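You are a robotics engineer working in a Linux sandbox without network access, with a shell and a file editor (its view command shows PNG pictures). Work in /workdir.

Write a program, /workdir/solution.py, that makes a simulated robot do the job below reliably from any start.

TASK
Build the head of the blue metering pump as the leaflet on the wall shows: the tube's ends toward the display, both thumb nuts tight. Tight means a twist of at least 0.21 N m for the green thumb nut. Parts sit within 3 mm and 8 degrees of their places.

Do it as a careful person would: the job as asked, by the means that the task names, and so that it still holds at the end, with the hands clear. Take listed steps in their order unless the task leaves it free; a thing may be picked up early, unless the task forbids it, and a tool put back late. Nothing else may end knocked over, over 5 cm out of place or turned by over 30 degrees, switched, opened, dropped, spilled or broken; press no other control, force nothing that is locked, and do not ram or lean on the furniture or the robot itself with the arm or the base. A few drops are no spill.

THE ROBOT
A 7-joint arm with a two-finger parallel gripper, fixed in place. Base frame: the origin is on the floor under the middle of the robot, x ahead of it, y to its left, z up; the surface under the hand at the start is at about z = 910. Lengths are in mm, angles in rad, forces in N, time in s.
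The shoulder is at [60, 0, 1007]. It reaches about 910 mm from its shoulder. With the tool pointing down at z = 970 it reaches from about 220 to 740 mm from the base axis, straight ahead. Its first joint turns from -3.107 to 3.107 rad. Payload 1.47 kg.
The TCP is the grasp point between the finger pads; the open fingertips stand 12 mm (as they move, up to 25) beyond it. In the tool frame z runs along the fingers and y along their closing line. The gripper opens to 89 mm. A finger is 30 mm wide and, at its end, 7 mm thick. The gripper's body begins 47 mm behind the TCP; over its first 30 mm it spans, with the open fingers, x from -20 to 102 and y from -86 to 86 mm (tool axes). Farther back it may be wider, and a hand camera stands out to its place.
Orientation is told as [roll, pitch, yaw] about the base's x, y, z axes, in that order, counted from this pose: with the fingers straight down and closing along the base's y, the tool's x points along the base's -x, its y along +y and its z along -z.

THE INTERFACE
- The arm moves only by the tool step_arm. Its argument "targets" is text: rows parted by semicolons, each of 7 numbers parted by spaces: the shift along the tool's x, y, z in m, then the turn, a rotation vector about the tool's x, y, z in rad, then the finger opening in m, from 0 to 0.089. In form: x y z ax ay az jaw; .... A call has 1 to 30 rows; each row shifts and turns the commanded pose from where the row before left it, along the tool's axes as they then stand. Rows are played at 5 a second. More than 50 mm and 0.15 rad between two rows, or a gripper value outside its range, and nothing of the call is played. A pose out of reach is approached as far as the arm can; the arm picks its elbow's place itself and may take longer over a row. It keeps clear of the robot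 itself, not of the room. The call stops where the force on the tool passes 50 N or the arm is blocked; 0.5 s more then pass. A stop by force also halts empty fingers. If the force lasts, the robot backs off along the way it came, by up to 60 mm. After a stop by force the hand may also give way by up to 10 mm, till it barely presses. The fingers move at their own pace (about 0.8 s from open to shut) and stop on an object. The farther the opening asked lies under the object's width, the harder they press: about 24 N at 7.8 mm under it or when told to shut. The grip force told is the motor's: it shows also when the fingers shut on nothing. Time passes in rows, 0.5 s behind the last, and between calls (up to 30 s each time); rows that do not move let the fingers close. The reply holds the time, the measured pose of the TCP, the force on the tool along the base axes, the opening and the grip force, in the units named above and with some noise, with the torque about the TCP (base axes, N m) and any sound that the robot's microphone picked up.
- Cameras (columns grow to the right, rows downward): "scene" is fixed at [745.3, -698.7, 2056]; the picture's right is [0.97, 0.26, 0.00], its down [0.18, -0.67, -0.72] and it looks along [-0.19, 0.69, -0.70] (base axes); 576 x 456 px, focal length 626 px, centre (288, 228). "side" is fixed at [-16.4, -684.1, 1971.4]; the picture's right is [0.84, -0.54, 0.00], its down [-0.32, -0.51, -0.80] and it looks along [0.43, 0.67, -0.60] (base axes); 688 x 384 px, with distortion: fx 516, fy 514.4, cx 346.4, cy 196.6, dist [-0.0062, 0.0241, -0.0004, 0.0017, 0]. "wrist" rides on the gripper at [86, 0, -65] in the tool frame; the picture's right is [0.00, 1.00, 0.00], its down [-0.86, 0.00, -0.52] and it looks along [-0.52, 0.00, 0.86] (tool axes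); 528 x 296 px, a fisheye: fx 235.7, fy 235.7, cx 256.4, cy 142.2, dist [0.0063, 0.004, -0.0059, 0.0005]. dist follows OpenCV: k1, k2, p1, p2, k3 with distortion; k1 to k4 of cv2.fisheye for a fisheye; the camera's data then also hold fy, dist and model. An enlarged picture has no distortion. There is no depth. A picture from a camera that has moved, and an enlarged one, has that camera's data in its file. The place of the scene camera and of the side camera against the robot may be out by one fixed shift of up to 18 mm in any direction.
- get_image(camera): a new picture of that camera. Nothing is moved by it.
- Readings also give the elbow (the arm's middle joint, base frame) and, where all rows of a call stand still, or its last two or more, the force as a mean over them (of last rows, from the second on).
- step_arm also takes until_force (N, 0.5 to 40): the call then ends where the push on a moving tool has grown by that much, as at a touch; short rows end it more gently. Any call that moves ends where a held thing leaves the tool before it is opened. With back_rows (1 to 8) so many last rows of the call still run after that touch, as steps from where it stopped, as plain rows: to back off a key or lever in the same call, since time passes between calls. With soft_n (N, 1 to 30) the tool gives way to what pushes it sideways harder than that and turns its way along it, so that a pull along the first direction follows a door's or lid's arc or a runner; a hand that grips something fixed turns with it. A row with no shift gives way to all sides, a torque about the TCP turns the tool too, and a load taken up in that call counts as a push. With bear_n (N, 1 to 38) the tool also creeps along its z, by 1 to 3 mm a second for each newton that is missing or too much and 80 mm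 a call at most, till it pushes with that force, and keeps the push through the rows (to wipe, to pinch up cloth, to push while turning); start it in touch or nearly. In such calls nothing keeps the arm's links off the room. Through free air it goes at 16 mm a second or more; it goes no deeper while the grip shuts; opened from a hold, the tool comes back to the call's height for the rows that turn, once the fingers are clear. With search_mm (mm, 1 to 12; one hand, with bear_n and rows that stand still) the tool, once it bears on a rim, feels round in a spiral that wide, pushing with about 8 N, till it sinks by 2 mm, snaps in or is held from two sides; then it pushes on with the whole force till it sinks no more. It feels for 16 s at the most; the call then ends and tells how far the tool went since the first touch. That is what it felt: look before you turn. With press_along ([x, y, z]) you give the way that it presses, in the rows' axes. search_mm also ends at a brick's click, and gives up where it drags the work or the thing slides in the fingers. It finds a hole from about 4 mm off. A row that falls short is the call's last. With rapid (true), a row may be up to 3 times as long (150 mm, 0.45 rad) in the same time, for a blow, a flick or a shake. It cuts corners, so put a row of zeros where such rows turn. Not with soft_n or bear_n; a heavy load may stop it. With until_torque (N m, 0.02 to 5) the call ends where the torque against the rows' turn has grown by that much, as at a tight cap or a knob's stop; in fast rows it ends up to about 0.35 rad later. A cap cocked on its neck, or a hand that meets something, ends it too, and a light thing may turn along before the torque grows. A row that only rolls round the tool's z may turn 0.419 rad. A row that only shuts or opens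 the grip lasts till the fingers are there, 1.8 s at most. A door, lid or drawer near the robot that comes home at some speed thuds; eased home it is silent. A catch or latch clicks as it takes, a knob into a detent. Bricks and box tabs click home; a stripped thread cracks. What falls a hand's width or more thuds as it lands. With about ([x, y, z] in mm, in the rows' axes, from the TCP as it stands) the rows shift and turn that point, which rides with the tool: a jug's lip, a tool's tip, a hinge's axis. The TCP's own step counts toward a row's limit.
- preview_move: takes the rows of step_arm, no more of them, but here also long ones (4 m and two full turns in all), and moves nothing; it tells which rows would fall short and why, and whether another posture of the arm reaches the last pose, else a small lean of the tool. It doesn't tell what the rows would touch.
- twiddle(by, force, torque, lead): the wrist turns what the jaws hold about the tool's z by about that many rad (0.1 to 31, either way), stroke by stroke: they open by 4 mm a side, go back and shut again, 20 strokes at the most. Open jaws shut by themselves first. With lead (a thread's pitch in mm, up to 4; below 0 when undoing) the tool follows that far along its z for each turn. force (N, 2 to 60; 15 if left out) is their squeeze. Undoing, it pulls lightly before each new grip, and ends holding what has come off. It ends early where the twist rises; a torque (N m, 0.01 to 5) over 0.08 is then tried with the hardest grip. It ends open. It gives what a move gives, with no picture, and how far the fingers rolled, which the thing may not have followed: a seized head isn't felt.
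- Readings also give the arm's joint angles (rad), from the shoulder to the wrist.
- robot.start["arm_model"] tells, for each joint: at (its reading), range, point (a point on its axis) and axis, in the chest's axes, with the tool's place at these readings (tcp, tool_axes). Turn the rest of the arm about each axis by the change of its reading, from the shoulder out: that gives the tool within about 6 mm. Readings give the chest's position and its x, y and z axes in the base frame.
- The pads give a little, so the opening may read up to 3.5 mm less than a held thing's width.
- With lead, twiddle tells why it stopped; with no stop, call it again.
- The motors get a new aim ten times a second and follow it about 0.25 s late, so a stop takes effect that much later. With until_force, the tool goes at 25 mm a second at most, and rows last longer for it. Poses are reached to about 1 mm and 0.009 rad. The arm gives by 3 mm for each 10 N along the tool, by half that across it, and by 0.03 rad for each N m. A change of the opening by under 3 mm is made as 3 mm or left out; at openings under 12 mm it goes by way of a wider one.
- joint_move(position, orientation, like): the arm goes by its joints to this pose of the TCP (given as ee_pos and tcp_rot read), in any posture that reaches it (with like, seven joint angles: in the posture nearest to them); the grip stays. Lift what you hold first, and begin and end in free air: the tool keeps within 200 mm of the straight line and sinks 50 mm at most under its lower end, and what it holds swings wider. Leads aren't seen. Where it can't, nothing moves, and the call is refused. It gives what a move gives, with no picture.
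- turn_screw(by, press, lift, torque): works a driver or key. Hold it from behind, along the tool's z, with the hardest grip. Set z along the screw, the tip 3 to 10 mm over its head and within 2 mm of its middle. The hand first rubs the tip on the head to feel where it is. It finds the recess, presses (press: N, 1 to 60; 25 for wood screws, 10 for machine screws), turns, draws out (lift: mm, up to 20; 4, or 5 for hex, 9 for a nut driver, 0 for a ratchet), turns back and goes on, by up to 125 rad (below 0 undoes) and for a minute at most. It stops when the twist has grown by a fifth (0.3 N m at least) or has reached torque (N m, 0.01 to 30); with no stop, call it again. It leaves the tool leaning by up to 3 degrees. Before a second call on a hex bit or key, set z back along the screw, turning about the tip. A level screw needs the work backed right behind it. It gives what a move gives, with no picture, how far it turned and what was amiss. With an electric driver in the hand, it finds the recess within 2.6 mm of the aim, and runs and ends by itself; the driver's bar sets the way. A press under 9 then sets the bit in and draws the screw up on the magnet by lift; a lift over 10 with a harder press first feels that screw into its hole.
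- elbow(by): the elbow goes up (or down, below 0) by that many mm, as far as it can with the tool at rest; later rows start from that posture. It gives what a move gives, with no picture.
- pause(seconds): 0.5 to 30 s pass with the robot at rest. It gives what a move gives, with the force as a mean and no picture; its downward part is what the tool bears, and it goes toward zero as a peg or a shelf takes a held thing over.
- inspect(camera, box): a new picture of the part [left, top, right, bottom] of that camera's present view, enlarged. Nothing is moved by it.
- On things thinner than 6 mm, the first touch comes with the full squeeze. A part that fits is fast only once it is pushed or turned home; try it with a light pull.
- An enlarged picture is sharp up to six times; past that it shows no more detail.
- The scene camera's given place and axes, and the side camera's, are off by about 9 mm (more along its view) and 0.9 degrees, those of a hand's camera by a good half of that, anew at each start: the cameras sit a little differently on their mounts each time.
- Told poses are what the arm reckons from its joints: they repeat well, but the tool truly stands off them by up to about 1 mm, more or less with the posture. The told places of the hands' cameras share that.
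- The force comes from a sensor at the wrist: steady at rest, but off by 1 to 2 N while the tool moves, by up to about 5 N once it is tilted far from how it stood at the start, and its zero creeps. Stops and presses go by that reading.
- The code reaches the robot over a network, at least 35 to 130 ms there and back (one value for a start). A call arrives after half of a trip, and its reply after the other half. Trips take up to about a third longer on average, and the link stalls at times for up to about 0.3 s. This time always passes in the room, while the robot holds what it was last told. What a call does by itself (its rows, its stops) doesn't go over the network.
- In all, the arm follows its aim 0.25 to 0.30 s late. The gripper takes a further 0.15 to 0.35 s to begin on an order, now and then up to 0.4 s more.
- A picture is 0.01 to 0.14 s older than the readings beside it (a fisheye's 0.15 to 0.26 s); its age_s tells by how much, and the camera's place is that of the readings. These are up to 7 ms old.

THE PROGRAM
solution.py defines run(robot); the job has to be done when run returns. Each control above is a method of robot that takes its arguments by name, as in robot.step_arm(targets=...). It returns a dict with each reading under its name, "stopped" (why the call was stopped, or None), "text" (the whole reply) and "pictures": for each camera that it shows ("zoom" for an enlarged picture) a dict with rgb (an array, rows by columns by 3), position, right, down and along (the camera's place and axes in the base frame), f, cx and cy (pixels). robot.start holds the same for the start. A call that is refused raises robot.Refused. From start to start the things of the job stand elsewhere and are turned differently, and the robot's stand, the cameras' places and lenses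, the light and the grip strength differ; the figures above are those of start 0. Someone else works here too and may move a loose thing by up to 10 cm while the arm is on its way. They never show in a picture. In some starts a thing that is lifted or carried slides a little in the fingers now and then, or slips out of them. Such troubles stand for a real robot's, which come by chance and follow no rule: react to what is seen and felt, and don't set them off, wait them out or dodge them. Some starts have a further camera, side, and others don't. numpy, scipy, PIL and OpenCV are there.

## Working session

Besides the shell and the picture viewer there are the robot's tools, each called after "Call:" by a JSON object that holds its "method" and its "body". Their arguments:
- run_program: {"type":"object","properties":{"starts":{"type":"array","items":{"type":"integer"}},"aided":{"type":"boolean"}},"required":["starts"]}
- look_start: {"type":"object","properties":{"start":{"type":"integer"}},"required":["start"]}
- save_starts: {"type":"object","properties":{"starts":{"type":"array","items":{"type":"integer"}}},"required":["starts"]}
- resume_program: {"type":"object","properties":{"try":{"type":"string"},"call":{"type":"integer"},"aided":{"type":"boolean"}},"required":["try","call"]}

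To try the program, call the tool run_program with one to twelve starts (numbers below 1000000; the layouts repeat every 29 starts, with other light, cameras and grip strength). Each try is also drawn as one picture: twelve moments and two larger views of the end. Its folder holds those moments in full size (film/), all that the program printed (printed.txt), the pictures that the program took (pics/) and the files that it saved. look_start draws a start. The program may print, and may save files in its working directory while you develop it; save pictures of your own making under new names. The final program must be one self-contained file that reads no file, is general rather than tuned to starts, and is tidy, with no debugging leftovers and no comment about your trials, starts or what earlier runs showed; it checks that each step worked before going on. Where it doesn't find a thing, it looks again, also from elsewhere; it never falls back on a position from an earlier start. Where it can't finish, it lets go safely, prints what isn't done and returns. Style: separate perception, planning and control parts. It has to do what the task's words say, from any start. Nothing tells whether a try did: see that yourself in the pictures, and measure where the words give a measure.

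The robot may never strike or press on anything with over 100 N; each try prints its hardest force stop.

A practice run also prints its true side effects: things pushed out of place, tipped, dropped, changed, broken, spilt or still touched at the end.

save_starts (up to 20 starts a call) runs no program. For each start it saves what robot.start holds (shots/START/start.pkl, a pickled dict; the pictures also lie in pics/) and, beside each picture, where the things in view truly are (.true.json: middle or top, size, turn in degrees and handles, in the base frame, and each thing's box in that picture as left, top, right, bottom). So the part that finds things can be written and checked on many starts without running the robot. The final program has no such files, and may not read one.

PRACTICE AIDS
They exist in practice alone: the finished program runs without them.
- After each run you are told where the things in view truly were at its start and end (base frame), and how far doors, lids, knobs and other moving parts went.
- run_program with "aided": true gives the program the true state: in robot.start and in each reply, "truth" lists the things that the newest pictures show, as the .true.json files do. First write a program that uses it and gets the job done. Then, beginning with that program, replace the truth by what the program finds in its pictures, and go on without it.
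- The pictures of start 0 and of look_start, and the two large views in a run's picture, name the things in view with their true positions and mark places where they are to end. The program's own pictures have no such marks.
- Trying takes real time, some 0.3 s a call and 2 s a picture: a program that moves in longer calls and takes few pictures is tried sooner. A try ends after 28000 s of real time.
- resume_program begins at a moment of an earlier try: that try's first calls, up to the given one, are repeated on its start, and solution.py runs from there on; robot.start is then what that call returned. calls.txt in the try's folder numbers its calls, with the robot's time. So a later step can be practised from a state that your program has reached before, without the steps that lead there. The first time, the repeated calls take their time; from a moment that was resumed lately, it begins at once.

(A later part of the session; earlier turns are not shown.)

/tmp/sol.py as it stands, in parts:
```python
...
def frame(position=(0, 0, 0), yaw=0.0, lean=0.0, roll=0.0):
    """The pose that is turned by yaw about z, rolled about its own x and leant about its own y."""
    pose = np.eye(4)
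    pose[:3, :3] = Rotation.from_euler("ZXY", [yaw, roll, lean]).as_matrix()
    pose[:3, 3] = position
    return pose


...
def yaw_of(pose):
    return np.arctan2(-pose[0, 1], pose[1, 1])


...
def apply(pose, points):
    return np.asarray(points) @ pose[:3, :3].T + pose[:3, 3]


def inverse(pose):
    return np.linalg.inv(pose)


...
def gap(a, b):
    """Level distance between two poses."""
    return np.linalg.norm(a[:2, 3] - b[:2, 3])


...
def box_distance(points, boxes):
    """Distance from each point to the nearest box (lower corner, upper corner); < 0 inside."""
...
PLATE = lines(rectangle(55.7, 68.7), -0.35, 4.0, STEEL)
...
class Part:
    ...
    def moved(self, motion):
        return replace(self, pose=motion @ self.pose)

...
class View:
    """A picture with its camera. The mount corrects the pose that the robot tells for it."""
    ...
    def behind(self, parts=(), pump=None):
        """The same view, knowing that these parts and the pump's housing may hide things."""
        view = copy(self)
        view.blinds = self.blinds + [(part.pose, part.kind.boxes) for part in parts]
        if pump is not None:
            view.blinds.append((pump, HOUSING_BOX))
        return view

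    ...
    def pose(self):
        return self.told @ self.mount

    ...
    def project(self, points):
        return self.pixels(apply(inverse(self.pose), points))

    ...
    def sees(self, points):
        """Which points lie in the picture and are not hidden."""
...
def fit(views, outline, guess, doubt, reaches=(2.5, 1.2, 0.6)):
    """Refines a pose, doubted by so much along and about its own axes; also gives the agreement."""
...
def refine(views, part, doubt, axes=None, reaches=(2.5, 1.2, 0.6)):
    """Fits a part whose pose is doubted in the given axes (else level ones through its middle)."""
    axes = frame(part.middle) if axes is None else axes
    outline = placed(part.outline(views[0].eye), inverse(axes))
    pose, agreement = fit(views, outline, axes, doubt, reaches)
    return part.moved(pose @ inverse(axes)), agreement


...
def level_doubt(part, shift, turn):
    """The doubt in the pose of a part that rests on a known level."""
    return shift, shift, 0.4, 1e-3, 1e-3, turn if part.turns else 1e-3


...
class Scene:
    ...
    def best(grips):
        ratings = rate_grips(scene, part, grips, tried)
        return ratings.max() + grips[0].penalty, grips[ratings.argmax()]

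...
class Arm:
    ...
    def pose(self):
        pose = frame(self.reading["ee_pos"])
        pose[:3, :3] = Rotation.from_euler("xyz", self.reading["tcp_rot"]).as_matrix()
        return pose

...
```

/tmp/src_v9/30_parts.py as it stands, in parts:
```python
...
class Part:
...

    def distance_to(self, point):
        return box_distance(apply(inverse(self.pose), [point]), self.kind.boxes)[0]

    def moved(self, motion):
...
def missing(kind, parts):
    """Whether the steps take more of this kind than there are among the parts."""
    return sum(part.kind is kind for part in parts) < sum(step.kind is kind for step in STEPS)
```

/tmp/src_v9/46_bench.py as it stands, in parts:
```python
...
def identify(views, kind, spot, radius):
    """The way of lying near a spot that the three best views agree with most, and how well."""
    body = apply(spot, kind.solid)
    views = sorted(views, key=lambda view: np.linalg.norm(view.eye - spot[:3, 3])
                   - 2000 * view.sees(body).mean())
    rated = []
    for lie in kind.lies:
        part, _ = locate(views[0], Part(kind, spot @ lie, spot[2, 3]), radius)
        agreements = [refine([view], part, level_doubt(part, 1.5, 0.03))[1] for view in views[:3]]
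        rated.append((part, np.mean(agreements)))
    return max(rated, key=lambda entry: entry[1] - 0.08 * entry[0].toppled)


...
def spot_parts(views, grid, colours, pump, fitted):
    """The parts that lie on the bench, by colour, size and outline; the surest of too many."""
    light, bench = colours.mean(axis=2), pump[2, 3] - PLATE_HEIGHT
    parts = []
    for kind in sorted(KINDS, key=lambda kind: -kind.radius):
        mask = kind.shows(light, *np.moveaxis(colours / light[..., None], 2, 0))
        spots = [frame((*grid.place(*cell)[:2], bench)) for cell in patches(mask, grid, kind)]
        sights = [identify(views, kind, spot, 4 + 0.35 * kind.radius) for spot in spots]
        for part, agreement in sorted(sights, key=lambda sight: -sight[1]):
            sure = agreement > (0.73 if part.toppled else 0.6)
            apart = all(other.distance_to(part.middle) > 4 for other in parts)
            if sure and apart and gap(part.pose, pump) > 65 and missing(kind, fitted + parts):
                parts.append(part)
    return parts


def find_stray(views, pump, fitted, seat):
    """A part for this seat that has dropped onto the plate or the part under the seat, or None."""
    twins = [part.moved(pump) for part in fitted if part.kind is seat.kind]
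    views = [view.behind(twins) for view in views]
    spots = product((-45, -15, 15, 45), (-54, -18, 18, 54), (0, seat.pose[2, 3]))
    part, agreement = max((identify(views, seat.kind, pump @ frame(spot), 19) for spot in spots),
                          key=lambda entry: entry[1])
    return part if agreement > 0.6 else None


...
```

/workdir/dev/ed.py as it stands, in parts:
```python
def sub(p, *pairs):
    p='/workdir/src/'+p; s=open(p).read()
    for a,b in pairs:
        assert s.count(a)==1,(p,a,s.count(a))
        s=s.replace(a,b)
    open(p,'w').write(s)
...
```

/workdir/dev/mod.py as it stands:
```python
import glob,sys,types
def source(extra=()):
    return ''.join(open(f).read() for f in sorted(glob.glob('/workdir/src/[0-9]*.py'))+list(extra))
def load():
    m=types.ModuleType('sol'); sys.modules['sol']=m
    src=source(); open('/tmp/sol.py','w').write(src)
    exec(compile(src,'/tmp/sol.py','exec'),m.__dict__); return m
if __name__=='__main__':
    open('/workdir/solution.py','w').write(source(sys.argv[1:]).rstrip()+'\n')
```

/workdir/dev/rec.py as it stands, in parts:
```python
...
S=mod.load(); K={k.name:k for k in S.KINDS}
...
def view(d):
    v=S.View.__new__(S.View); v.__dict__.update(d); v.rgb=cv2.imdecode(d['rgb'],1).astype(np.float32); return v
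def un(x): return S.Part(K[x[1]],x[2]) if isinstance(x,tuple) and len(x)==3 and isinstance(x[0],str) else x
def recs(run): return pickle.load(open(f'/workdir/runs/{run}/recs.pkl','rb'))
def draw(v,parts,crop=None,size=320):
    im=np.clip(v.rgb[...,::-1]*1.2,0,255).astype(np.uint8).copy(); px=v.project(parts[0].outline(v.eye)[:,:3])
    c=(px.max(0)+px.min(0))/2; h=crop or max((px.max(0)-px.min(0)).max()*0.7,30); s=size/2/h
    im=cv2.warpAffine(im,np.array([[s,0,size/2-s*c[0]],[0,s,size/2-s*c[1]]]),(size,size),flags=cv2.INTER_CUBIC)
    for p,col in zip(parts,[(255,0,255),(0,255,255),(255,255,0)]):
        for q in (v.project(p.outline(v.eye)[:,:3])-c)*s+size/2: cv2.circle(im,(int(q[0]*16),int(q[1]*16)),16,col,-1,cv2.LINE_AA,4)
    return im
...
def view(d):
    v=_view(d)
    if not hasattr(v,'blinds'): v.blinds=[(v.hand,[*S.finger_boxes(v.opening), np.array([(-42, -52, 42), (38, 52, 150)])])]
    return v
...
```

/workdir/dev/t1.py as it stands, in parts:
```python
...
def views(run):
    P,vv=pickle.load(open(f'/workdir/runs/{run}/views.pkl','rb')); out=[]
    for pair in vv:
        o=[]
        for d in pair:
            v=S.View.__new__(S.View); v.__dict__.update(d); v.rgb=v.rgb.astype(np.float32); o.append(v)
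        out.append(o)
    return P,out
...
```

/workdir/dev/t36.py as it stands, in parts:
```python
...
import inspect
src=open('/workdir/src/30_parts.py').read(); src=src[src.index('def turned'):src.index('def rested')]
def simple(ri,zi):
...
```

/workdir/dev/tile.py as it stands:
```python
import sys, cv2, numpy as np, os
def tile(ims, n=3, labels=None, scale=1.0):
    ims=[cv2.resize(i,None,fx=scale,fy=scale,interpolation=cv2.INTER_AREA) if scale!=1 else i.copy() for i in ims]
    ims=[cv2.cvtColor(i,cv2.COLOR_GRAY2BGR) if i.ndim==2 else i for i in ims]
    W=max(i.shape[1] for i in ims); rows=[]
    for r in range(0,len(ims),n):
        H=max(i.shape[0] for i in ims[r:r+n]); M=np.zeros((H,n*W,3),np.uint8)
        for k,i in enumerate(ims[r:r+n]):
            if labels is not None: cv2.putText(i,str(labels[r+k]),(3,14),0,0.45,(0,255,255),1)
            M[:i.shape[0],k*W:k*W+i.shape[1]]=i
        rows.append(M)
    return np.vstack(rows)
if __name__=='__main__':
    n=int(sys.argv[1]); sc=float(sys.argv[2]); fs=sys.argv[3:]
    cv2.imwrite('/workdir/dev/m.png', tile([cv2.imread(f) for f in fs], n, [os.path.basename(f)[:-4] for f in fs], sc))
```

```bash
cd /workdir/dev; cat > t45.py <<'E'
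import pickle,numpy as np
res=pickle.load(open('/tmp/cands.pkl','rb'))
rules={'old':lambda a:np.mean(a[:3]),'b3of5':lambda a:np.mean(sorted(a[:5])[-3:]),'b3of4':lambda a:np.mean(sorted(a[:4])[-3:]),'m5':lambda a:np.mean(a[:5]),'b4of6':lambda a:np.mean(sorted(a[:6])[-4:]),'med5':lambda a:np.median(a[:5])}
for kind in ('rotor','roller','cassette','cover','thumb nut'):
    rows=[]
    for run,n,k,xy,g,lies in res:
        if k!=kind or g<65: continue
        row={}
        for name,f in rules.items():
            b=max(lies,key=lambda l:f(l[2])-0.08*l[1]); row[name]=(f(b[2]),b[1])
        rows.append((run,n,xy,row))
    print('==',kind,len(rows))
    for top in (False,True):
      for name in rules:
        v=np.array([r[3][name][0] for r in rows if r[3][name][1]==top])
        if len(v): print(f"  {'T' if top else 'U'} {name:6}",np.histogram(v,np.arange(0.2,1.06,0.05))[0])
    for run,n,xy,row in rows:
        if any(0.52<v<0.7 and not t or 0.66<v and t for v,t in (row['old'],row['b3of5'])): print('    ',run,n,xy.round(),' '.join(f"{v:.2f}{'T' if t else ' '}" for v,t in row.values()))
E
python3 t45.py | cut -c1-150
```

```text
== rotor 53
  U old    [ 0  0  0  0  0  0  0  0  0  0  0  0  0  2 27 24  0]
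  U b3of5  [ 0  0  0  0  0  0  0  0  0  0  0  0  0  2 11 40  0]
  U b3of4  [ 0  0  0  0  0  0  0  0  0  0  0  0  0  2 13 38  0]
  U m5     [ 0  0  0  0  0  0  0  0  0  0  0  0  1  4 38 10  0]
  U b4of6  [ 0  0  0  0  0  0  0  0  0  0  0  0  0  1 18 34  0]
  U med5   [ 0  0  0  0  0  0  0  0  0  0  0  0  0  8 23 22  0]
== roller 972
  U old    [ 66  72  59  36  13  10   1   3   0   1   7   9  25  48 136  34  13]
  U b3of5  [ 58  59  51  46  22  17   3   0   0   0   0   1  15  36 135  72  17]
  U b3of4  [ 57  62  52  44  19  15   2   0   0   0   3   1  20  41 142  54  15]
  U m5     [ 64  47  23   6   4   0   0   1   4   4   3  35  49 117  58   5   0]
  U b4of6  [ 72  59  40  20  11   3   0   0   0   0   1   3  27  91 112  39   3]
  U med5   [42 38 23 13  5  1  0  0  0  0 16 47 70 91 29  6 17]
  T old    [11 23 51 52 47 42 20 12  4  0  0  0  0  2  3  2  0]
  T b3of5  [12 21 38 47 42 48 28 20  7  3  1  0  0  0  2  3  2]
  T b3of4  [12 23 43 46 49 41 32 18  5  1  1  0  0  0  2  4  1]
  T m5     [27 29 27 26 18  6  5  4  0  0  0  0  2  3  0  2  0]
  T b4of6  [24 34 30 33 33 24 12  4  6  0  0  0  0  1  3  2  1]
  T med5   [15 32 29 35 36 13  6  4  1  0  0  0  1  1  2  1  2]
     054_start0 38 [275. 335.] 0.68  0.86  0.84  0.73  0.83  0.78 
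     059_start113 517 [354. 172.] 0.46T 0.71T 0.71T 0.43T 0.54T 0.60T
     063_start116 37 [276. 333.] 0.59  0.85  0.74  0.67  0.85  0.74 
     063_start116 142 [276. 333.] 0.57  0.85  0.75  0.65  0.85  0.74 
     063_start116 178 [277. 333.] 0.56  0.84  0.72  0.65  0.83  0.73 
     063_start119 102 [477. 384.] 0.88T 0.96T 0.96T 0.88T 0.93T 0.91T
     063_start119 184 [397. 276.] 0.95T 1.00T 1.00T 0.97T 0.99T 1.00T
     063_start119 184 [477. 384.] 0.89T 0.93T 0.91T 0.84T 0.89T 0.83T
     063_start119 231 [477. 384.] 0.99T 0.99T 0.99T 0.89T 0.99T 0.98T
     063_start119 295 [405. 100.] 0.94T 0.94T 0.94T 0.84T 0.90T 0.88T
     063_start119 341 [617. 506.] 0.55T 0.67T 0.61T 0.60T 0.64T 0.59T
     063_start125 139 [431. 135.] 0.94T 1.00T 0.99T 0.97T 1.00T 1.00T
     063_start125 237 [367. 125.] 0.93T 0.97T 0.97T 0.86T 0.91T 0.95T
     063_start126 37 [ 25. 244.] 0.33  0.67T 0.67T 0.44T 0.55T 0.40T
     063_start126 259 [ 44. 238.] 0.48T 0.52  0.52  0.36  0.45  0.36 
== cassette 116
  U old    [ 1  0  0  0  0  0  0  0  0  0  0  0  0  0  8 66 10]
  U b3of5  [ 1  0  0  0  0  0  0  0  0  0  0  0  0  0  2 63 19]
  U b3of4  [ 1  0  0  0  0  0  0  0  0  0  0  0  0  0  3 64 17]
  U m5     [ 0  0  0  0  0  0  0  0  0  0  0  0  0  4 18 62  0]
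  U b4of6  [ 0  0  0  0  0  0  0  0  0  0  0  0  0  0  4 74  6]
  U med5   [ 0  0  0  0  0  0  0  0  0  0  0  0  1  0 10 54 19]
== cover 124
  U old    [ 4  3  7  5  5  5  0  0  0  0  0  0  0  0  4 84  2]
  U b3of5  [ 4  3  5  7  5  5  0  0  0  0  0  0  0  0  2 85  3]
  U b3of4  [ 4  3  6  6  5  5  0  0  0  0  0  0  0  0  2 85  3]
  U m5     [ 6  7  3  1  1  0  0  0  0  0  0  0  0 10 54 26  0]
  U b4of6  [ 7  3  8  5  1  1  0  0  0  0  0  0  0  0 12 78  0]
  U med5   [ 2  8  3  2  2  1  0  0  0  0  0  0  0  0 24 63  3]
== thumb nut 209
  U old    [ 0  0  0  0  0  0  0  0  0  0  0  0  0 10 32 69 85]
  U b3of5  [  0   0   0   0   0   0   0   0   0   0   0   0   0   1  24  61 110]
  U b3of4  [  0   0   0   0   0   0   0   0   0   0   0   0   0   2  30  60 104]
  U m5     [ 0  0  0  0  0  0  0  1  0  3  3  3  2 31 78 58 15]
  U b4of6  [ 0  0  0  0  0  0  0  0  0  1  0  0  0  7 46 84 55]
  U med5   [  0   0   0   0   0   0   0   0   0   0   0   1   5  31  28  18 110]
  T old    [0 3 5 5 0 0 0 0 0 0 0 0 0 0 0 0 0]
  T b3of5  [0 1 6 3 3 0 0 0 0 0 0 0 0 0 0 0 0]
  T b3of4  [0 1 7 5 0 0 0 0 0 0 0 0 0 0 0 0 0]
  T m5     [1 6 4 2 0 0 0 0 0 0 0 2 0 0 0 0 0]
  T b4of6  [0 1 8 2 2 0 0 0 0 0 0 0 0 0 2 1 0]
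  T med5   [4 6 3 0 0 0 0 0 0 0 0 0 0 0 1 2 0]
```

```bash
cd /workdir/dev; cat > t46.py <<'E'
import pickle,numpy as np
np.set_printoptions(precision=2,suppress=True,linewidth=200)
res=pickle.load(open('/tmp/cands.pkl','rb'))
f=lambda a:np.mean(sorted(a[:6])[-4:])
for run,n,k,xy,g,lies in res:
    if k!='thumb nut' or g<65: continue
    b=max(lies,key=lambda l:f(l[2])-0.08*l[1])
    if f(b[2])>0.6 and (b[1] or f(b[2])<0.85):
        print(run,n,xy,g)
        for l in lies: print('    ',l[0],l[1],np.array(l[2]))
E
python3 t46.py; grep -h "slipped\|map_bench\|identify: thumb\|plan_right" ../runs/059_start114/log.txt | cut -c1-250 | tail -12
```

```text
054_start4 38 [365.61 -48.24] 286.048946860498
     [364.39 -49.72 916.82] False [1.   0.94 0.83 0.52 0.   0.  ]
     [362.12 -51.14 920.28] True [0.92 0.86 0.89 1.   0.   0.  ]
     [366.79 -48.64 923.04] True [0.63 0.62 0.75 0.48 0.   0.  ]
     [362.96 -50.21 916.84] True [1.   0.61 0.74 0.28 0.   0.  ]
054_start4 83 [365.6  -50.31] 287.92360097775935
     [364.91 -50.21 916.88] False [1.   0.96 0.79 0.   0.   0.  ]
     [362.8  -51.52 920.38] True [0.86 0.92 0.86 0.   0.   0.  ]
     [366.77 -48.49 923.16] True [0.7  0.66 0.74 0.   0.   0.  ]
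     [363.52 -50.79 916.91] True [1.   0.64 0.73 0.   0.   0.  ]
059_start115 209 [334.56 303.23] 288.3400769924292
     [334.37 301.73 918.25] False [1.   0.93 1.   0.44 0.   0.  ]
     [336.13 299.2  921.75] True [0.95 0.92 1.   1.   0.   0.  ]
     [335.21 305.26 924.49] True [0.75 0.74 0.74 0.59 0.   0.  ]
     [335.17 299.39 918.28] True [0.95 0.93 0.96 0.19 0.   0.  ]
059_start115 276 [334.74 303.24] 288.3400769924292
     [334.57 301.03 917.51] False [1.   0.81 1.   0.51 0.   0.  ]
     [335.55 297.89 921.  ] True [0.95 0.82 1.   1.   0.   0.  ]
     [332.94 302.81 923.77] True [0.75 0.43 0.6  0.3  0.   0.  ]
     [335.33 298.63 917.57] True [0.95 0.69 0.95 0.32 0.   0.  ]
  #37 map_bench: pump [278.4 520.0 977.2 y45 l-0] cov[233.2 722.8 930.3 y-28 l-0]; cas[41.7 612.5 924.4 y-122 l-0]; rot[308.5 358.7 923.2 y-34 l0]; thu[481.0 522.1 917.2 y0 l-0]; thu[248.3 300.3 917.2 y-0 l0]; rol[188.1 374.1 918.2 y0 l0]; rol[354.2 
  #164 identify: thumb nut off=[ 0.05 -0.35] at [481.09 521.75 917.26] tilt=0 agree=0.87
  #313 identify: thumb nut off=[ 0.11 -0.27] at [248.44 300.06 917.24] tilt=0 agree=0.90
thumb nut: it slipped out of the fingers
  #354 map_bench: pump [278.2 519.4 977.8 y45 l-0] thu[163.6 435.8 917.7 y-0 l-0]
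  #358 identify: thumb nut off=[ 0.97 -0.2 ] at [164.56 435.6  917.78] tilt=180 agree=0.86
  #358 plan_righting: hand=[158.4 432.0 940.6 y30 l-32] wind=2.32 room=15.0 land=[125.6 399.3 939.9 y-30 l43] wind=1.21 room=15.0
  #361 identify: thumb nut off=[ 0.16 -0.53] at [164.73 435.06 917.94] tilt=180 agree=0.80
  #404 map_bench: pump [278.0 519.5 978.4 y45 l-0] thu[131.5 401.1 918.4 y-0 l-0]
  #408 identify: thumb nut off=[0.53 0.54] at [132.01 401.6  918.34] tilt=0 agree=0.96
```

```bash
cd /workdir/dev; cat > /tmp/p3.py <<'E'
from ed import *
sub('46_bench.py',
('''    """The way of lying near a spot that the three best views agree with most, and how well."""''',
 '''    """The way of lying near a spot that the nearest views agree with most, and how well.

    Only the three that agree best count, since glare may wash a part out in some.
    """'''),
('''for view in views[:3]]
        rated.append((part, np.mean(agreements)))''','''for view in views[:5]]
        rated.append((part, np.mean(sorted(agreements)[-3:])))'''),
('''(0.73 if part.toppled else 0.6)''','''(0.77 if part.toppled else 0.6)'''),
('''            apart = all(other.distance_to(part.middle) > 4 for other in parts)
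            if sure and apart and gap(part.pose, pump) > 65 and missing(kind, fitted + parts):
''','''            free = part.apart_from(parts) and gap(part.pose, pump) > 65
            if sure and free and missing(kind, fitted + parts):
'''),
('''    part, agreement = max((identify(views, seat.kind, pump @ frame(spot), 19) for spot in spots),
                          key=lambda entry: entry[1])
''','''    sights = [identify(views, seat.kind, pump @ frame(spot), 19) for spot in spots]
    part, agreement = max((sight for sight in sights if sight[0].apart_from(twins)),
                          key=lambda sight: sight[1])
'''))
sub('30_parts.py',
('''    def distance_to(self, point):
        return box_distance(apply(inverse(self.pose), [point]), self.kind.boxes)[0]
''','''    def apart_from(self, others):
        """Whether its middle lies clear of the other parts, so that it cannot be one of them."""
        return all(box_distance(apply(inverse(other.pose), [self.middle]), other.kind.boxes)[0] > 4
                   for other in others)
'''))
E
PYTHONPATH=. python3 /tmp/p3.py; grep -n distance_to ../src/*.py; cd ../runs; for s in 121 125 127 126; do echo == $s; grep -B7 "pump is not where\|not seen at" 063_start$s/log.txt | cut -c1-200; done; grep -l find_stray 0*/log.txt | while read f; do echo $f $(grep -h "find_stray" $f | cut -c1-60); done
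```

```text
== 121
  #144 refine: cassette off=[ 0.28 -0.15 -0.3 ] agree=0.93
#144 t=252.9 install cover at [509.8 333.4 1087.1 y90 l6]
  #144 plan_transfer: hand=[610.1 437.4 946.4 y-96 l17] roll=0.00 wind=0.79 slack=41 room=15.0 seat=[515.3 263.4 1026.2 y-90 l17]
  #148 identify: cover off=[0.29 0.1 ] at [611.14 443.97 930.92] tilt=0 agree=1.00
  #151 refine: cover off=[-0.28  0.03 -0.31] agree=1.00
#152 t=270.2 insert cover at [610.3 437.5 945.7 y-96 l17]
  #154 fit: plate change=[0. 0. 0.] 0.00 n=11 agree=0.00
cover: the pump is not where it was
--
  #193 map_bench: pump [515.3 270.0 977.9 y0 l-0] cov[610.6 443.8 931.2 y84 l-0]; thu[531.6 123.2 917.9 y-0 l-0]; thu[368.4 123.3 917.9 y0 l0]
#193 t=327.1 install cover at [493.1 257.5 1124.4 y-40 l0]
  #193 plan_transfer: hand=[606.3 404.7 947.0 y-96 l9] roll=0.00 wind=0.83 slack=36 room=15.0 seat=[515.4 230.7 1026.6 y-90 l9]
  #196 identify: cover off=[ 0.03 -0.04] at [610.6  443.76 930.82] tilt=0 agree=0.99
  #199 refine: cover off=[-0.   -0.25  0.04] agree=0.98
#200 t=356.2 insert cover at [606.8 404.9 947.0 y-96 l8]
  #202 fit: plate change=[0. 0. 0.] 0.00 n=7 agree=0.00
cover: the pump is not where it was
== 125
#46 t=77.5 insert rotor at [301.8 310.7 933.0 y-127 l-0]
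  #48 fit: plate change=[ 0.28 -0.64  0.07] -0.03 n=76 agree=1.00
  #49 find_in_hand: rotor change=[-0.21  0.38 -0.22] [-0.02  0.2   0.05] agree=0.58
  #53 t=91.3 step until_force=5 STOP=stopped in row 10: the force on the tool changed by as much as was ask  [515.2, 119.8, 1014.5] w=53.6 F=[-0.1, 0.5, 0.9]
  #54 t=95.3 step bear_n=6 search_mm=3 STOP=stopped in row 2: it sank and bears again, or is held from two sides  [514.9, 119.9, 1000.9] w=53.6 F=[-0.4, 0.3, 1.1]
  #55 t=96.8 step soft_n=1.5 STOP=None  [514.9, 119.9, 1000.9] w=53.6 F=[-0.4, -0.1, 0.4]
  #59 refine: rotor off=[-0.2   0.63 -0.33] agree=0.50
rotor: it is not seen at its seat
== 127
  #77 plan_transfer: hand=[274.0 388.5 933.4 y-89 l-0] roll=0.00 wind=0.52 slack=236 room=14.8 seat=[514.8 219.8 1001.4 y-105 l-0]
  #80 identify: rotor off=[-0.04 -0.57] at [273.97 387.91 923.55] tilt=0 agree=0.95
  #83 refine: rotor off=[-0.22 -0.3  -0.  ] agree=0.81
#84 t=143.7 insert rotor at [273.1 387.6 934.4 y-88 l0]
  #86 fit: plate change=[ 0.22 -0.44  0.37] 0.12 n=73 agree=1.00
  #87 find_in_hand: rotor change=[-0.07 -0.53 -0.16] [0.02 0.16 0.08] agree=0.54
  #94 refine: rotor off=[-0.21  0.6  -0.33] agree=0.50
rotor: it is not seen at its seat
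== 126
#210 t=388.9 insert thumb nut at [587.3 48.1 938.8 y-180 l0]
  #212 fit: plate change=[ 0.18  0.19 -0.03] 0.09 n=69 agree=1.00
  #213 find_in_hand: thumb nut change=[ 0.37  0.38 -0.08] [ 0.01 -0.06 -0.  ] agree=0.82
  #217 t=403.5 step until_force=5 STOP=stopped in row 9: the force on the tool changed by as much as was aske  [465.4, 117.6, 1058.6] w=27.3 F=[-0.2, 0.7, 0.1]
  #218 t=416.2 step bear_n=6 search_mm=3 STOP=stopped in row 2: it sank and bears again, or is held from two sides  [462.0, 115.9, 1048.3] w=27.3 F=[0.0, 0.9, 0.4]
  #219 t=417.7 step soft_n=1.5 STOP=None  [462.0, 115.9, 1048.3] w=27.3 F=[-0.2, 0.9, 0.3]
  #223 refine: thumb nut off=[-0.09 -0.25  0.03] agree=0.14
thumb nut: it is not seen at its seat
032_start37/log.txt #98 find_stray: [540.14 124.07 987.21] tilt=90 #264 find_stray: None #300 find_stray: None #336 find_stray: None #372 find_stray: None #408 find_stray: None #444 find_stray: None #480 find_stray: None #516 find_stray: None
063_start116/log.txt #142 find_stray: None #178 find_stray: [494.96 219.64 995.39] tilt=0
```

```bash
cd /workdir/dev; cat > t47.py <<'E'
from rec import *
ims=[]
for run,ns in (('063_start125',(49,59)),('063_start127',(87,94)),('059_start113',(171,)),('061_start144',(572,))):
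    for r in recs(run):
        if r[0] in ns and r[1] in ('refine','find_in_hand'):
            v=view(r[2]); p=un(r[4][0])
            if r[1]=='find_in_hand': p=p.moved(v.hand)
            ims.append(draw(v,[p],size=420)); print(run,r[0],r[1],r[4][1],v.rgb.shape)
for r in recs('063_start121'):
    if r[0] in (154,202) and r[1]=='fit':
        v=view(r[2]); T=r[4][0]; im=np.clip(v.rgb[...,::-1],0,255).astype(np.uint8).copy(); pts=S.apply(T,S.PLATE[:,:3])
        for q,s in zip(v.project(pts),v.sees(pts)): cv2.circle(im,(int(q[0]),int(q[1])),2,(0,255,0) if s else (0,0,255),-1)
        ims.append(cv2.resize(im,(420,420)))
cv2.imwrite('m.png',np.vstack([np.hstack(ims[:4]),np.hstack(ims[4:8])]))
E
python3 t47.py
```

```text
063_start125 49 find_in_hand 0.576 (528, 528, 3)
063_start125 59 refine 0.5 (528, 528, 3)
063_start127 87 find_in_hand 0.5378151260504201 (528, 528, 3)
063_start127 94 refine 0.5 (528, 528, 3)
059_start113 171 find_in_hand 0.14285714285714285 (528, 528, 3)
061_start144 572 refine 0.12048192771084337 (528, 528, 3)Traceback (most recent call last):
  File "/workdir/dev/t47.py", line 14, in <module>
    cv2.imwrite('m.png',np.vstack([np.hstack(ims[:4]),np.hstack(ims[4:8])]))
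                        ~~~~~~~~~^^^^^^^^^^^^^^^^^^^^^^^^^^^^^^^^^^^^^^^^^^
    return _nx.concatenate(arrs, 0, dtype=dtype, casting=casting)
           ~~~~~~~~~~~~~~~^^^^^^^^^^^^^^^^^^^^^^^^^^^^^^^^^^^^^^^
ValueError: all the input array dimensions except for the concatenation axis must match exactly, but along dimension 1, the array at index 0 has size 1680 and the array at index 1 has size 840
```

View /workdir/dev/m.png

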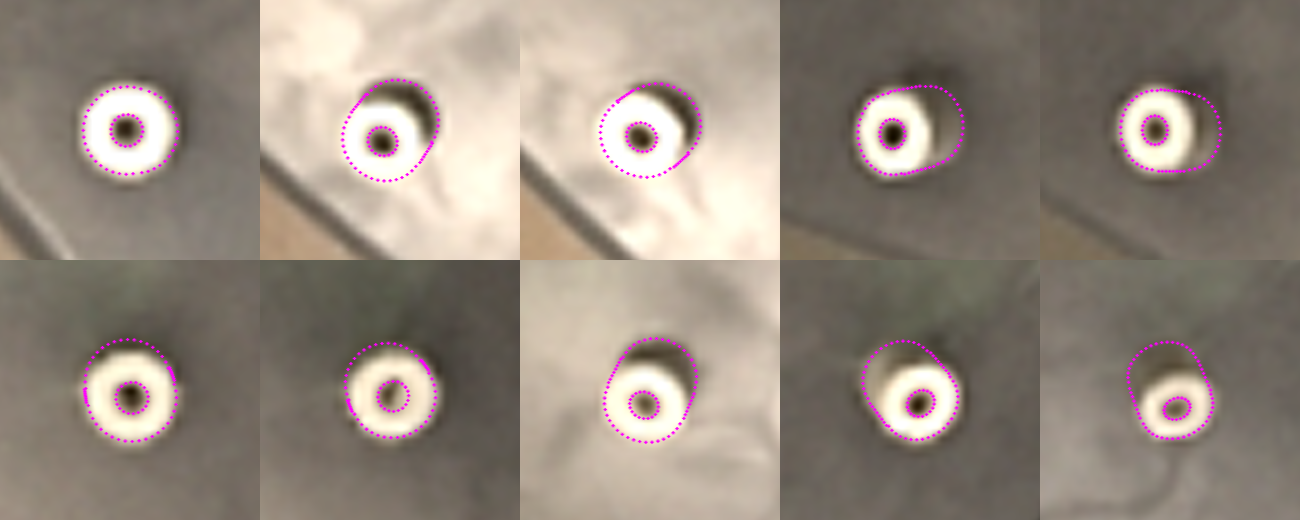

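```bash
cd /workdir/dev; ls ../runs/063_start121/pics | grep -i "^15[3-5]\|^20[1-3]" ; ls ../runs/063_start121/pics | wc -l; ls ../runs/063_start121/pics | tail -5; sed -i 's/^cv2.imwrite.*/cv2.imwrite("m.png",np.vstack([np.hstack(ims[:3]),np.hstack(ims[3:6])]))/' t47.py; python3 t47.py >/dev/null
```

```text
153_zoom.json
153_zoom.png
201_zoom.json
201_zoom.png
203_wrist.json
203_wrist.png
250
460_zoom.png
467_zoom.json
467_zoom.png
601_zoom.json
601_zoom.png
```

View /workdir/dev/m.png

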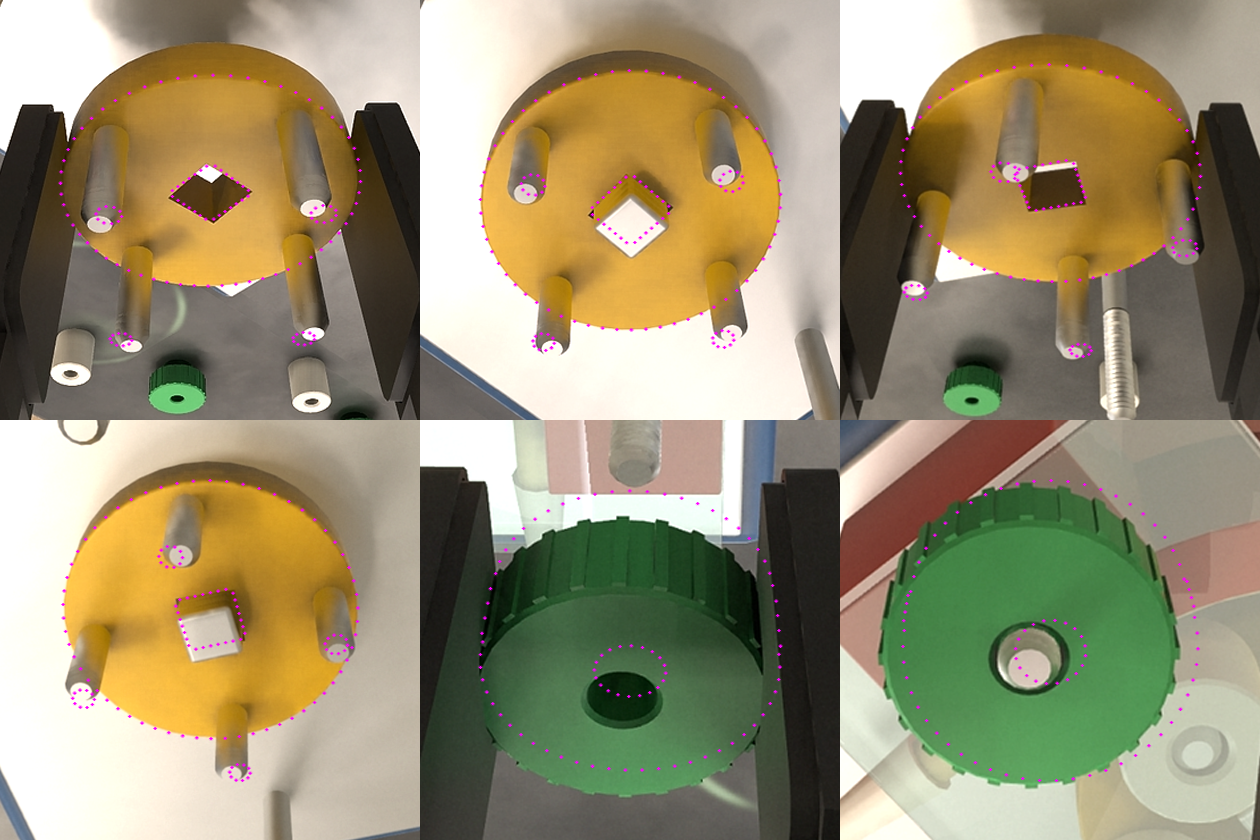

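```bash
cd /workdir/dev; cat > t48.py <<'E'
from rec import *
runs=[os.path.basename(d) for d in sorted(glob.glob('/workdir/runs/05[469]_*')+glob.glob('/workdir/runs/063_*'))] if (os:=__import__('os')) else 0
for run in runs:
    out=[]
    try: R=recs(run)
    except Exception: continue
    seen=False
    for r in R:
        if r[1] not in('find_in_hand','refine') or r[3][0][1]!='rotor': continue
        v=view(r[2]); p=un(r[3][0])
        if r[1]=='find_in_hand': p=p.moved(v.hand); seen=True; f=lambda q:S.refine([v],q,(1.5,1,0.4,0.004,0.01,0.02),v.hand)
        elif seen: f=lambda q:S.refine([v],q,S.level_doubt(q,0.7,0.03),reaches=(1.5,0.8))
        else: f=lambda q:S.refine([v],q,S.level_doubt(q,1.5,0.02))
        q,a=max((f(S.Part(p.kind,p.pose@S.frame(yaw=y))) for y in np.arange(-0.15,0.16,0.05)),key=lambda e:e[1])
        o=un(r[4][0]); o=o.moved(v.hand) if r[1]=='find_in_hand' else o
        out.append(f"{r[1][:4]} {r[4][1]:.2f}/{np.degrees(S.yaw_of(S.inverse(p.pose)@o.pose)):+.1f} -> {a:.2f}/{np.degrees(S.yaw_of(S.inverse(p.pose)@q.pose)):+.1f}")
    print(run[4:],' | '.join(out))
r=[r for r in recs('059_start113') if r[0]==171][0]; v=view(r[2]); p=un(r[3][0]).moved(v.hand); best=[]
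for dx,dy,dz,t in S.product(range(-6,7,2),(-1,0,1),range(-8,3,2),(-0.15,0,0.15)):
    q=p.moved(v.hand@S.frame((dx,dy,dz-18),lean=t)@S.frame((0,0,18))@S.inverse(v.hand)); q,a=S.refine([v],q,(1,1,1,0.004,0.05,0.01),S.frame(q.middle,S.yaw_of(v.hand))); best.append((a,S.apply(S.inverse(v.hand),q.middle)-S.apply(S.inverse(v.hand),p.middle),np.degrees(q.tilt)))
for b in sorted(best,key=lambda b:-b[0])[:8]: print(b)
E
python3 t48.py
```

```text
start0 refi 0.75/-0.0 -> 0.75/-0.0 | find 0.76/-0.1 -> 0.76/-0.1 | refi 0.74/+0.3 -> 0.74/+0.3
start1 refi 0.87/+0.0 -> 0.87/+0.0 | find 0.80/+0.0 -> 0.80/+0.0 | refi 0.77/+0.3 -> 0.77/+0.3
start15 refi 0.81/+0.0 -> 0.81/+0.0 | find 0.45/+0.1 -> 0.62/+3.9 | refi 0.53/+0.4 -> 0.75/+4.0
start17 refi 0.84/+0.0 -> 0.84/+0.0 | find 0.72/+0.1 -> 0.73/+0.1 | refi 0.75/-0.0 -> 0.76/-0.3
start18 refi 0.86/+0.0 -> 0.86/+0.0 | find 0.53/-0.1 -> 0.76/-4.3 | refi 0.57/-0.7 -> 0.77/-3.7
start2 refi 0.84/-0.0 -> 0.84/-0.0 | find 0.77/-0.1 -> 0.76/-0.2 | refi 0.75/-0.1 -> 0.75/-0.1
start24 refi 0.90/-0.0 -> 0.90/-0.0 | find 0.76/+0.1 -> 0.75/+0.2 | refi 0.79/+0.2 -> 0.80/+0.5
start28 refi 0.93/-0.0 -> 0.93/-0.0 | find 0.82/-0.1 -> 0.82/-0.1 | refi 0.77/+0.1 -> 0.77/-0.2
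start3 refi 0.74/-0.1 -> 0.73/-0.1 | find 0.66/-0.2 -> 0.66/-0.3 | refi 0.66/+0.1 -> 0.66/+0.1
start4 refi 0.80/+0.1 -> 0.79/+0.3 | refi 0.82/-0.0 -> 0.82/-0.0 | find 0.72/-0.2 -> 0.73/-0.3 | refi 0.77/-0.7 -> 0.77/-1.0
start5 refi 0.86/-0.0 -> 0.86/-0.0 | find 0.76/-0.4 -> 0.76/-0.5 | refi 0.76/-0.3 -> 0.76/-0.3
start6 refi 0.85/-0.0 -> 0.86/-0.0 | find 0.77/+0.1 -> 0.77/+0.2 | refi 0.75/+0.5 -> 0.75/+0.5
start100 refi 0.82/+0.0 -> 0.82/+0.0 | find 0.74/-0.1 -> 0.74/-0.2 | refi 0.79/-0.2 -> 0.79/-0.5
start101 refi 0.86/+0.0 -> 0.86/+0.0 | find 0.82/-0.0 -> 0.82/-0.0 | refi 0.78/-0.1 -> 0.78/-0.3
start103 refi 0.82/-0.0 -> 0.82/-0.0 | find 0.74/-0.2 -> 0.74/-0.3 | refi 0.76/+0.1 -> 0.78/+0.5
start106 refi 0.84/-0.1 -> 0.84/-0.1 | find 0.83/-0.0 -> 0.83/-0.0 | refi 0.80/+0.1 -> 0.80/+0.1
start82 refi 0.95/-0.1 -> 0.96/-0.1 | find 0.81/-0.2 -> 0.81/-0.3 | refi 0.83/+0.1 -> 0.83/-0.1
start86 refi 0.95/+0.0 -> 0.95/+0.0 | find 0.83/-0.3 -> 0.83/-0.4 | refi 0.80/+0.4 -> 0.80/+0.4
start94 refi 0.78/-0.0 -> 0.78/-0.0 | find 0.74/+0.1 -> 0.74/+0.1 | refi 0.76/-0.0 -> 0.76/-0.0
start95 refi 0.82/-0.0 -> 0.82/-0.0 | find 0.67/+0.1 -> 0.69/+0.1 | refi 0.75/-0.2 -> 0.75/-0.5
start96 refi 0.98/+0.0 -> 0.98/+0.0 | find 0.89/-0.2 -> 0.88/-0.3 | refi 0.77/-0.4 -> 0.77/-0.6
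start97 refi 0.95/-0.0 -> 0.95/-0.0 | find 0.90/+0.2 -> 0.90/+0.2 | refi 0.76/+0.1 -> 0.77/-0.4
start98 refi 0.75/-0.1 -> 0.75/-0.1 | find 0.69/-0.1 -> 0.68/-0.3 | refi 0.76/+0.3 -> 0.76/+0.3
start99 refi 0.84/-0.0 -> 0.84/-0.0 | find 0.74/+0.1 -> 0.73/+0.1 | refi 0.78/-0.1 -> 0.78/-0.1
start107 refi 0.86/-0.0 -> 0.86/-0.0 | find 0.82/+0.1 -> 0.80/+0.1 | refi 0.78/-0.5 -> 0.80/-0.7
start108 refi 0.72/-0.0 -> 0.72/-0.0 | find 0.67/+0.0 -> 0.67/+0.1 | refi 0.80/-0.0 -> 0.81/+0.3
start109 refi 0.83/-0.0 -> 0.83/-0.0 | find 0.76/+0.1 -> 0.76/+0.2 | refi 0.75/-0.3 -> 0.75/-0.3
start110 refi 0.81/+0.0 -> 0.81/+0.0 | find 0.65/+0.2 -> 0.65/+0.3 | refi 0.70/+0.0 -> 0.70/+0.0
start111 refi 0.96/-0.0 -> 0.95/-0.0 | find 0.87/+0.1 -> 0.86/+0.2 | refi 0.79/+0.1 -> 0.80/-0.0
start112 refi 0.95/-0.0 -> 0.95/-0.0 | find 0.94/-0.2 -> 0.93/-0.3 | refi 0.74/+0.1 -> 0.75/-0.1
start113 refi 0.86/-0.0 -> 0.86/-0.0 | find 0.78/-0.3 -> 0.78/-0.4 | refi 0.78/-0.1 -> 0.78/-0.1
start114 refi 0.86/+0.0 -> 0.86/+0.0 | find 0.84/-0.0 -> 0.84/-0.0 | refi 0.76/+0.8 -> 0.77/+0.9
start115 refi 0.96/+0.0 -> 0.96/+0.0 | find 0.84/+0.3 -> 0.86/+0.8 | refi 0.78/+0.3 -> 0.78/-0.0
start134 refi 0.80/+0.0 -> 0.81/+0.0 | find 0.78/-0.1 -> 0.77/-0.2 | refi 0.73/-0.1 -> 0.73/-0.1
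start140 refi 0.98/-0.0 -> 0.98/-0.1 | find 0.88/+0.2 -> 0.87/+0.2 | refi 0.78/+0.3 -> 0.78/+0.3
start144 refi 0.95/-0.0 -> 0.95/-0.0 | find 0.81/+0.1 -> 0.80/+0.1 | refi 0.78/-0.3 -> 0.78/-0.4
start116 refi 0.76/-0.1 -> 0.76/-0.1 | find 0.71/-0.0 -> 0.71/-0.0 | refi 0.77/+0.1 -> 0.79/+0.4
start117 refi 0.89/-0.0 -> 0.89/-0.0 | find 0.79/+0.1 -> 0.79/+0.1 | refi 0.77/-0.2 -> 0.77/-0.2
start118 refi 0.81/+0.0 -> 0.81/+0.0 | find 0.76/-0.2 -> 0.76/-0.3 | refi 0.75/-0.2 -> 0.77/-0.5
start119 refi 0.80/+0.0 -> 0.80/+0.0 | find 0.69/-0.0 -> 0.69/-0.0 | refi 0.70/-0.1 -> 0.70/-0.1
start120 refi 0.80/+0.1 -> 0.79/+0.1 | find 0.73/-0.1 -> 0.73/-0.1 | refi 0.70/+0.4 -> 0.75/+0.7
start121 refi 0.84/-0.0 -> 0.84/-0.0 | find 0.53/+0.0 -> 0.68/-3.7 | refi 0.52/-0.4 -> 0.72/-3.7
start122 refi 0.86/+0.0 -> 0.87/+0.0 | find 0.66/-0.0 -> 0.66/-0.0 | refi 0.73/+0.5 -> 0.74/+0.8
start123 refi 0.80/-0.0 -> 0.80/-0.0 | find 0.76/+0.0 -> 0.76/+0.0 | refi 0.77/-0.1 -> 0.77/-0.1
start124 refi 0.83/-0.0 -> 0.83/-0.0 | find 0.85/-0.3 -> 0.85/-0.4 | refi 0.80/-0.2 -> 0.80/-0.5
start125 refi 0.96/+0.0 -> 0.96/+0.1 | find 0.58/+0.0 -> 0.88/+5.9 | refi 0.50/+0.4 -> 0.76/+5.2
start126 refi 0.95/+0.0 -> 0.95/+0.1 | find 0.89/-0.2 -> 0.90/-0.6 | refi 0.77/+0.1 -> 0.77/+0.1
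start127 refi 0.81/-0.0 -> 0.81/-0.0 | find 0.54/+0.1 -> 0.78/-4.5 | refi 0.50/-0.5 -> 0.75/-4.7
(np.float64(0.7878787878787878), array([ 3.6 , -0.72,  0.89]), np.float64(0.265611267591681))
(np.float64(0.7761194029850746), array([ 3.59, -0.67,  0.98]), np.float64(0.05945286731823504))
(np.float64(0.7183098591549296), array([ 4.4 , -0.77,  0.16]), np.float64(0.9320637708618974))
(np.float64(0.7121212121212122), array([ 3.22, -0.74,  1.12]), np.float64(0.2836800332436296))
(np.float64(0.7101449275362319), array([ 4.4 , -0.78,  0.16]), np.float64(0.9257348192046239))
(np.float64(0.7101449275362319), array([ 5.95, -0.87, -1.17]), np.float64(2.0908313826553355))
(np.float64(0.704225352112676), array([ 4.39, -0.75,  0.18]), np.float64(0.8664873508289637))
(np.float64(0.7), array([ 5.95, -0.85, -1.16]), np.float64(2.091739689807414))
```

View /workdir/runs/063_start121/pics/153_zoom.png

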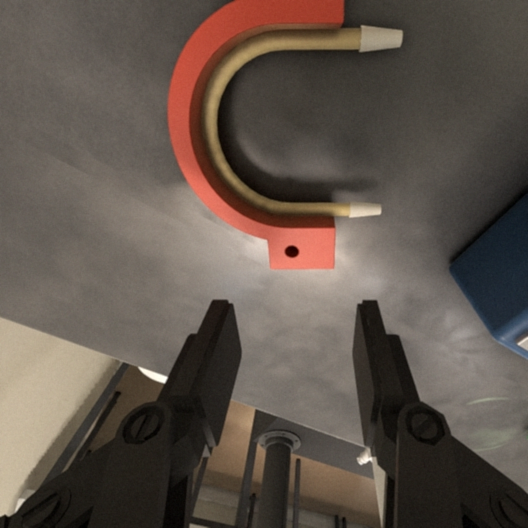

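```bash
cd /workdir/dev; cat > t49.py <<'E'
from rec import *
import json,re,os
from PIL import Image
def load(run,n):
    d=f'/workdir/runs/{run}'
    calls=[l.split() for l in open(d+'/calls.txt') if l.split()[0].isdigit()]
    k=sum(c[3]=='inspect' for c in calls if int(c[0])<=n)
    f=sorted(glob.glob(d+'/pics/*_zoom.json'))[k-1]; pic=json.load(open(f)); pic['rgb']=np.array(Image.open(f[:-4]+'png').convert('RGB'))
    l=[l for l in open(d+'/joints.txt') if int(l.split()[0])<=n][-1]; a=re.findall(r'\[[^\]]*\]',l); w=float(l.split(']')[4].split()[0])
    hand=S.frame(eval(a[0])); hand[:3,:3]=S.Rotation.from_euler('xyz',eval(a[1])).as_matrix()
    st=pickle.load(open(d+'/states.pkl','rb')); s=st[max(m for m in st if m<=n)][2]
    return S.View(pic,s['mount'],hand,w),s
ims=[]
runs=[os.path.basename(d) for d in sorted(glob.glob('/workdir/runs/059_*')+glob.glob('/workdir/runs/063_*'))]
for run in runs:
    L=open(f'/workdir/runs/{run}/log.txt').read().split('\n')
    for i,l in enumerate(L):
        if ' insert cover' in l:
            m=[x for x in L[i+1:i+5] if ' fit: ' in x]
            if not m: continue
            n=int(m[0].split()[0][1:]); v,s=load(run,n); pump=s['scene'][0]
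            held=un(s['held']).moved(v.hand); fitted=[un(p).moved(pump) for p in s['fitted']]; out=[]
            for parts in ([held,*fitted],fitted):
                w=v.behind(parts); T,a=S.fit([w],S.PLATE,pump,(2,2,0.3,1e-3,1e-3,0.01))
                out.append(f"n={w.sees(S.apply(pump,S.PLATE[:,:3])).sum()} {T[:3,3]-pump[:3,3]} {np.degrees(S.yaw_of(T)-S.yaw_of(pump)):.2f} a={a:.2f}")
            print(run,n,' | '.join(out))
            if run=='063_start121':
                im=np.clip(v.rgb[...,::-1],0,255).astype(np.uint8).copy(); pts=S.apply(T,S.PLATE[:,:3])
                for q,e in zip(v.project(pts),w.sees(pts)): cv2.circle(im,(int(q[0]),int(q[1])),2,(0,255,0) if e else (0,0,255),-1)
                ims.append(cv2.resize(im,(480,480)))
cv2.imwrite('m.png',np.hstack(ims))
E
python3 t49.py
```

```text
059_start107 152 n=58 [ 0.72  0.   -0.01] 0.07 a=0.93 | n=63 [ 0.72  0.   -0.01] 0.07 a=0.83
059_start108 194 n=59 [-0.1  -0.47  0.07] -0.02 a=1.00 | n=71 [-0.11 -0.46  0.01] -0.04 a=0.99
059_start109 151 n=41 [-0.26 -0.81 -0.21] -0.29 a=1.00 | n=65 [-1.06 -0.07  0.01] -0.27 a=0.74
059_start110 160 n=52 [-1.02  0.16  0.  ] 0.17 a=1.00 | n=62 [-0.99  0.19  0.13] 0.16 a=1.00
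059_start111 191 n=24 [ 0.17 -0.05 -0.02] 0.02 a=1.00 | n=54 [ 0.16 -0.06 -0.09] 0.03 a=1.00
059_start112 195 n=62 [-0.21  0.14 -0.13] 0.02 a=1.00 | n=70 [-0.21  0.13 -0.1 ] 0.02 a=1.00
059_start113 153 n=27 [-0.16 -0.16 -0.15] 0.11 a=1.00 | n=68 [-1.22  0.86 -0.14] 0.01 a=0.87
059_start114 153 n=52 [ 0.41 -0.04 -0.  ] 0.06 a=1.00 | n=62 [ 0.38 -0.03  0.01] 0.02 a=1.00
059_start115 285 n=31 [ 0.22 -0.25 -0.  ] 0.02 a=1.00 | n=59 [ 0.2  -0.25 -0.09] 0.03 a=0.88
059_start134 153 n=25 [-0.01 -0.34 -0.02] 0.03 a=1.00 | n=52 [ 0.02 -0.36 -0.01] 0.01 a=1.00
059_start140 152 n=24 [ 0.01 -0.27 -0.  ] -0.03 a=1.00 | n=53 [-0.03 -0.22 -0.07] 0.01 a=1.00
059_start144 239 n=31 [-0.61  0.06  0.01] 0.02 a=1.00 | n=59 [-0.48  0.01  0.25] 0.02 a=1.00
063_start116 227 n=48 [ 0.15 -0.87 -0.03] 0.07 a=1.00 | n=58 [ 0.1  -0.85  0.06] 0.05 a=1.00
063_start117 355 n=55 [-0.28  0.17  0.12] 0.21 a=1.00 | n=70 [-0.3   0.15  0.11] 0.17 a=1.00
063_start118 153 n=26 [0.28 0.33 0.02] 0.03 a=0.96 | n=66 [-0.34  1.02 -0.1 ] 0.14 a=1.00
063_start119 385 n=55 [0.36 0.33 0.01] 0.12 a=1.00 | n=64 [ 0.35  0.34 -0.04] 0.11 a=1.00
063_start120 156 n=39 [ 0.31 -0.06  0.07] 0.22 a=1.00 | n=72 [ 0.2  -0.04  0.08] 0.12 a=1.00
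063_start121 154 n=11 [0. 0. 0.] 0.00 a=0.00 | n=61 [-0.04  0.31  0.12] -0.05 a=1.00
063_start121 202 n=7 [0. 0. 0.] 0.00 a=0.00 | n=70 [-0.01 -0.05  0.07] 0.02 a=0.96
063_start121 251 n=47 [ 0.28 -0.4   0.13] -0.14 a=1.00 | n=67 [ 0.22 -0.41  0.17] -0.09 a=1.00
063_start122 153 n=61 [ 0.39  0.66 -0.08] 0.23 a=1.00 | n=66 [ 0.26  0.68 -0.01] 0.14 a=1.00
063_start123 155 n=64 [ 0.75  1.13 -0.04] -0.00 a=1.00 | n=67 [ 0.75  1.13 -0.05] -0.00 a=1.00
063_start124 189 n=63 [-0.03 -0.06 -0.02] -0.09 a=1.00 | n=71 [-0.03 -0.07  0.02] -0.08 a=1.00
063_start125 334 n=41 [ 0.18  0.02 -0.03] -0.15 a=1.00 | n=73 [0.03 0.01 0.04] -0.04 a=1.00
063_start126 156 n=62 [0.09 0.25 0.09] -0.06 a=1.00 | n=70 [0.08 0.25 0.07] -0.04 a=1.00
063_start127 229 n=55 [-0.39  0.31  0.04] -0.00 a=1.00 | n=70 [-0.41  0.33 -0.02] -0.02 a=0.98
```

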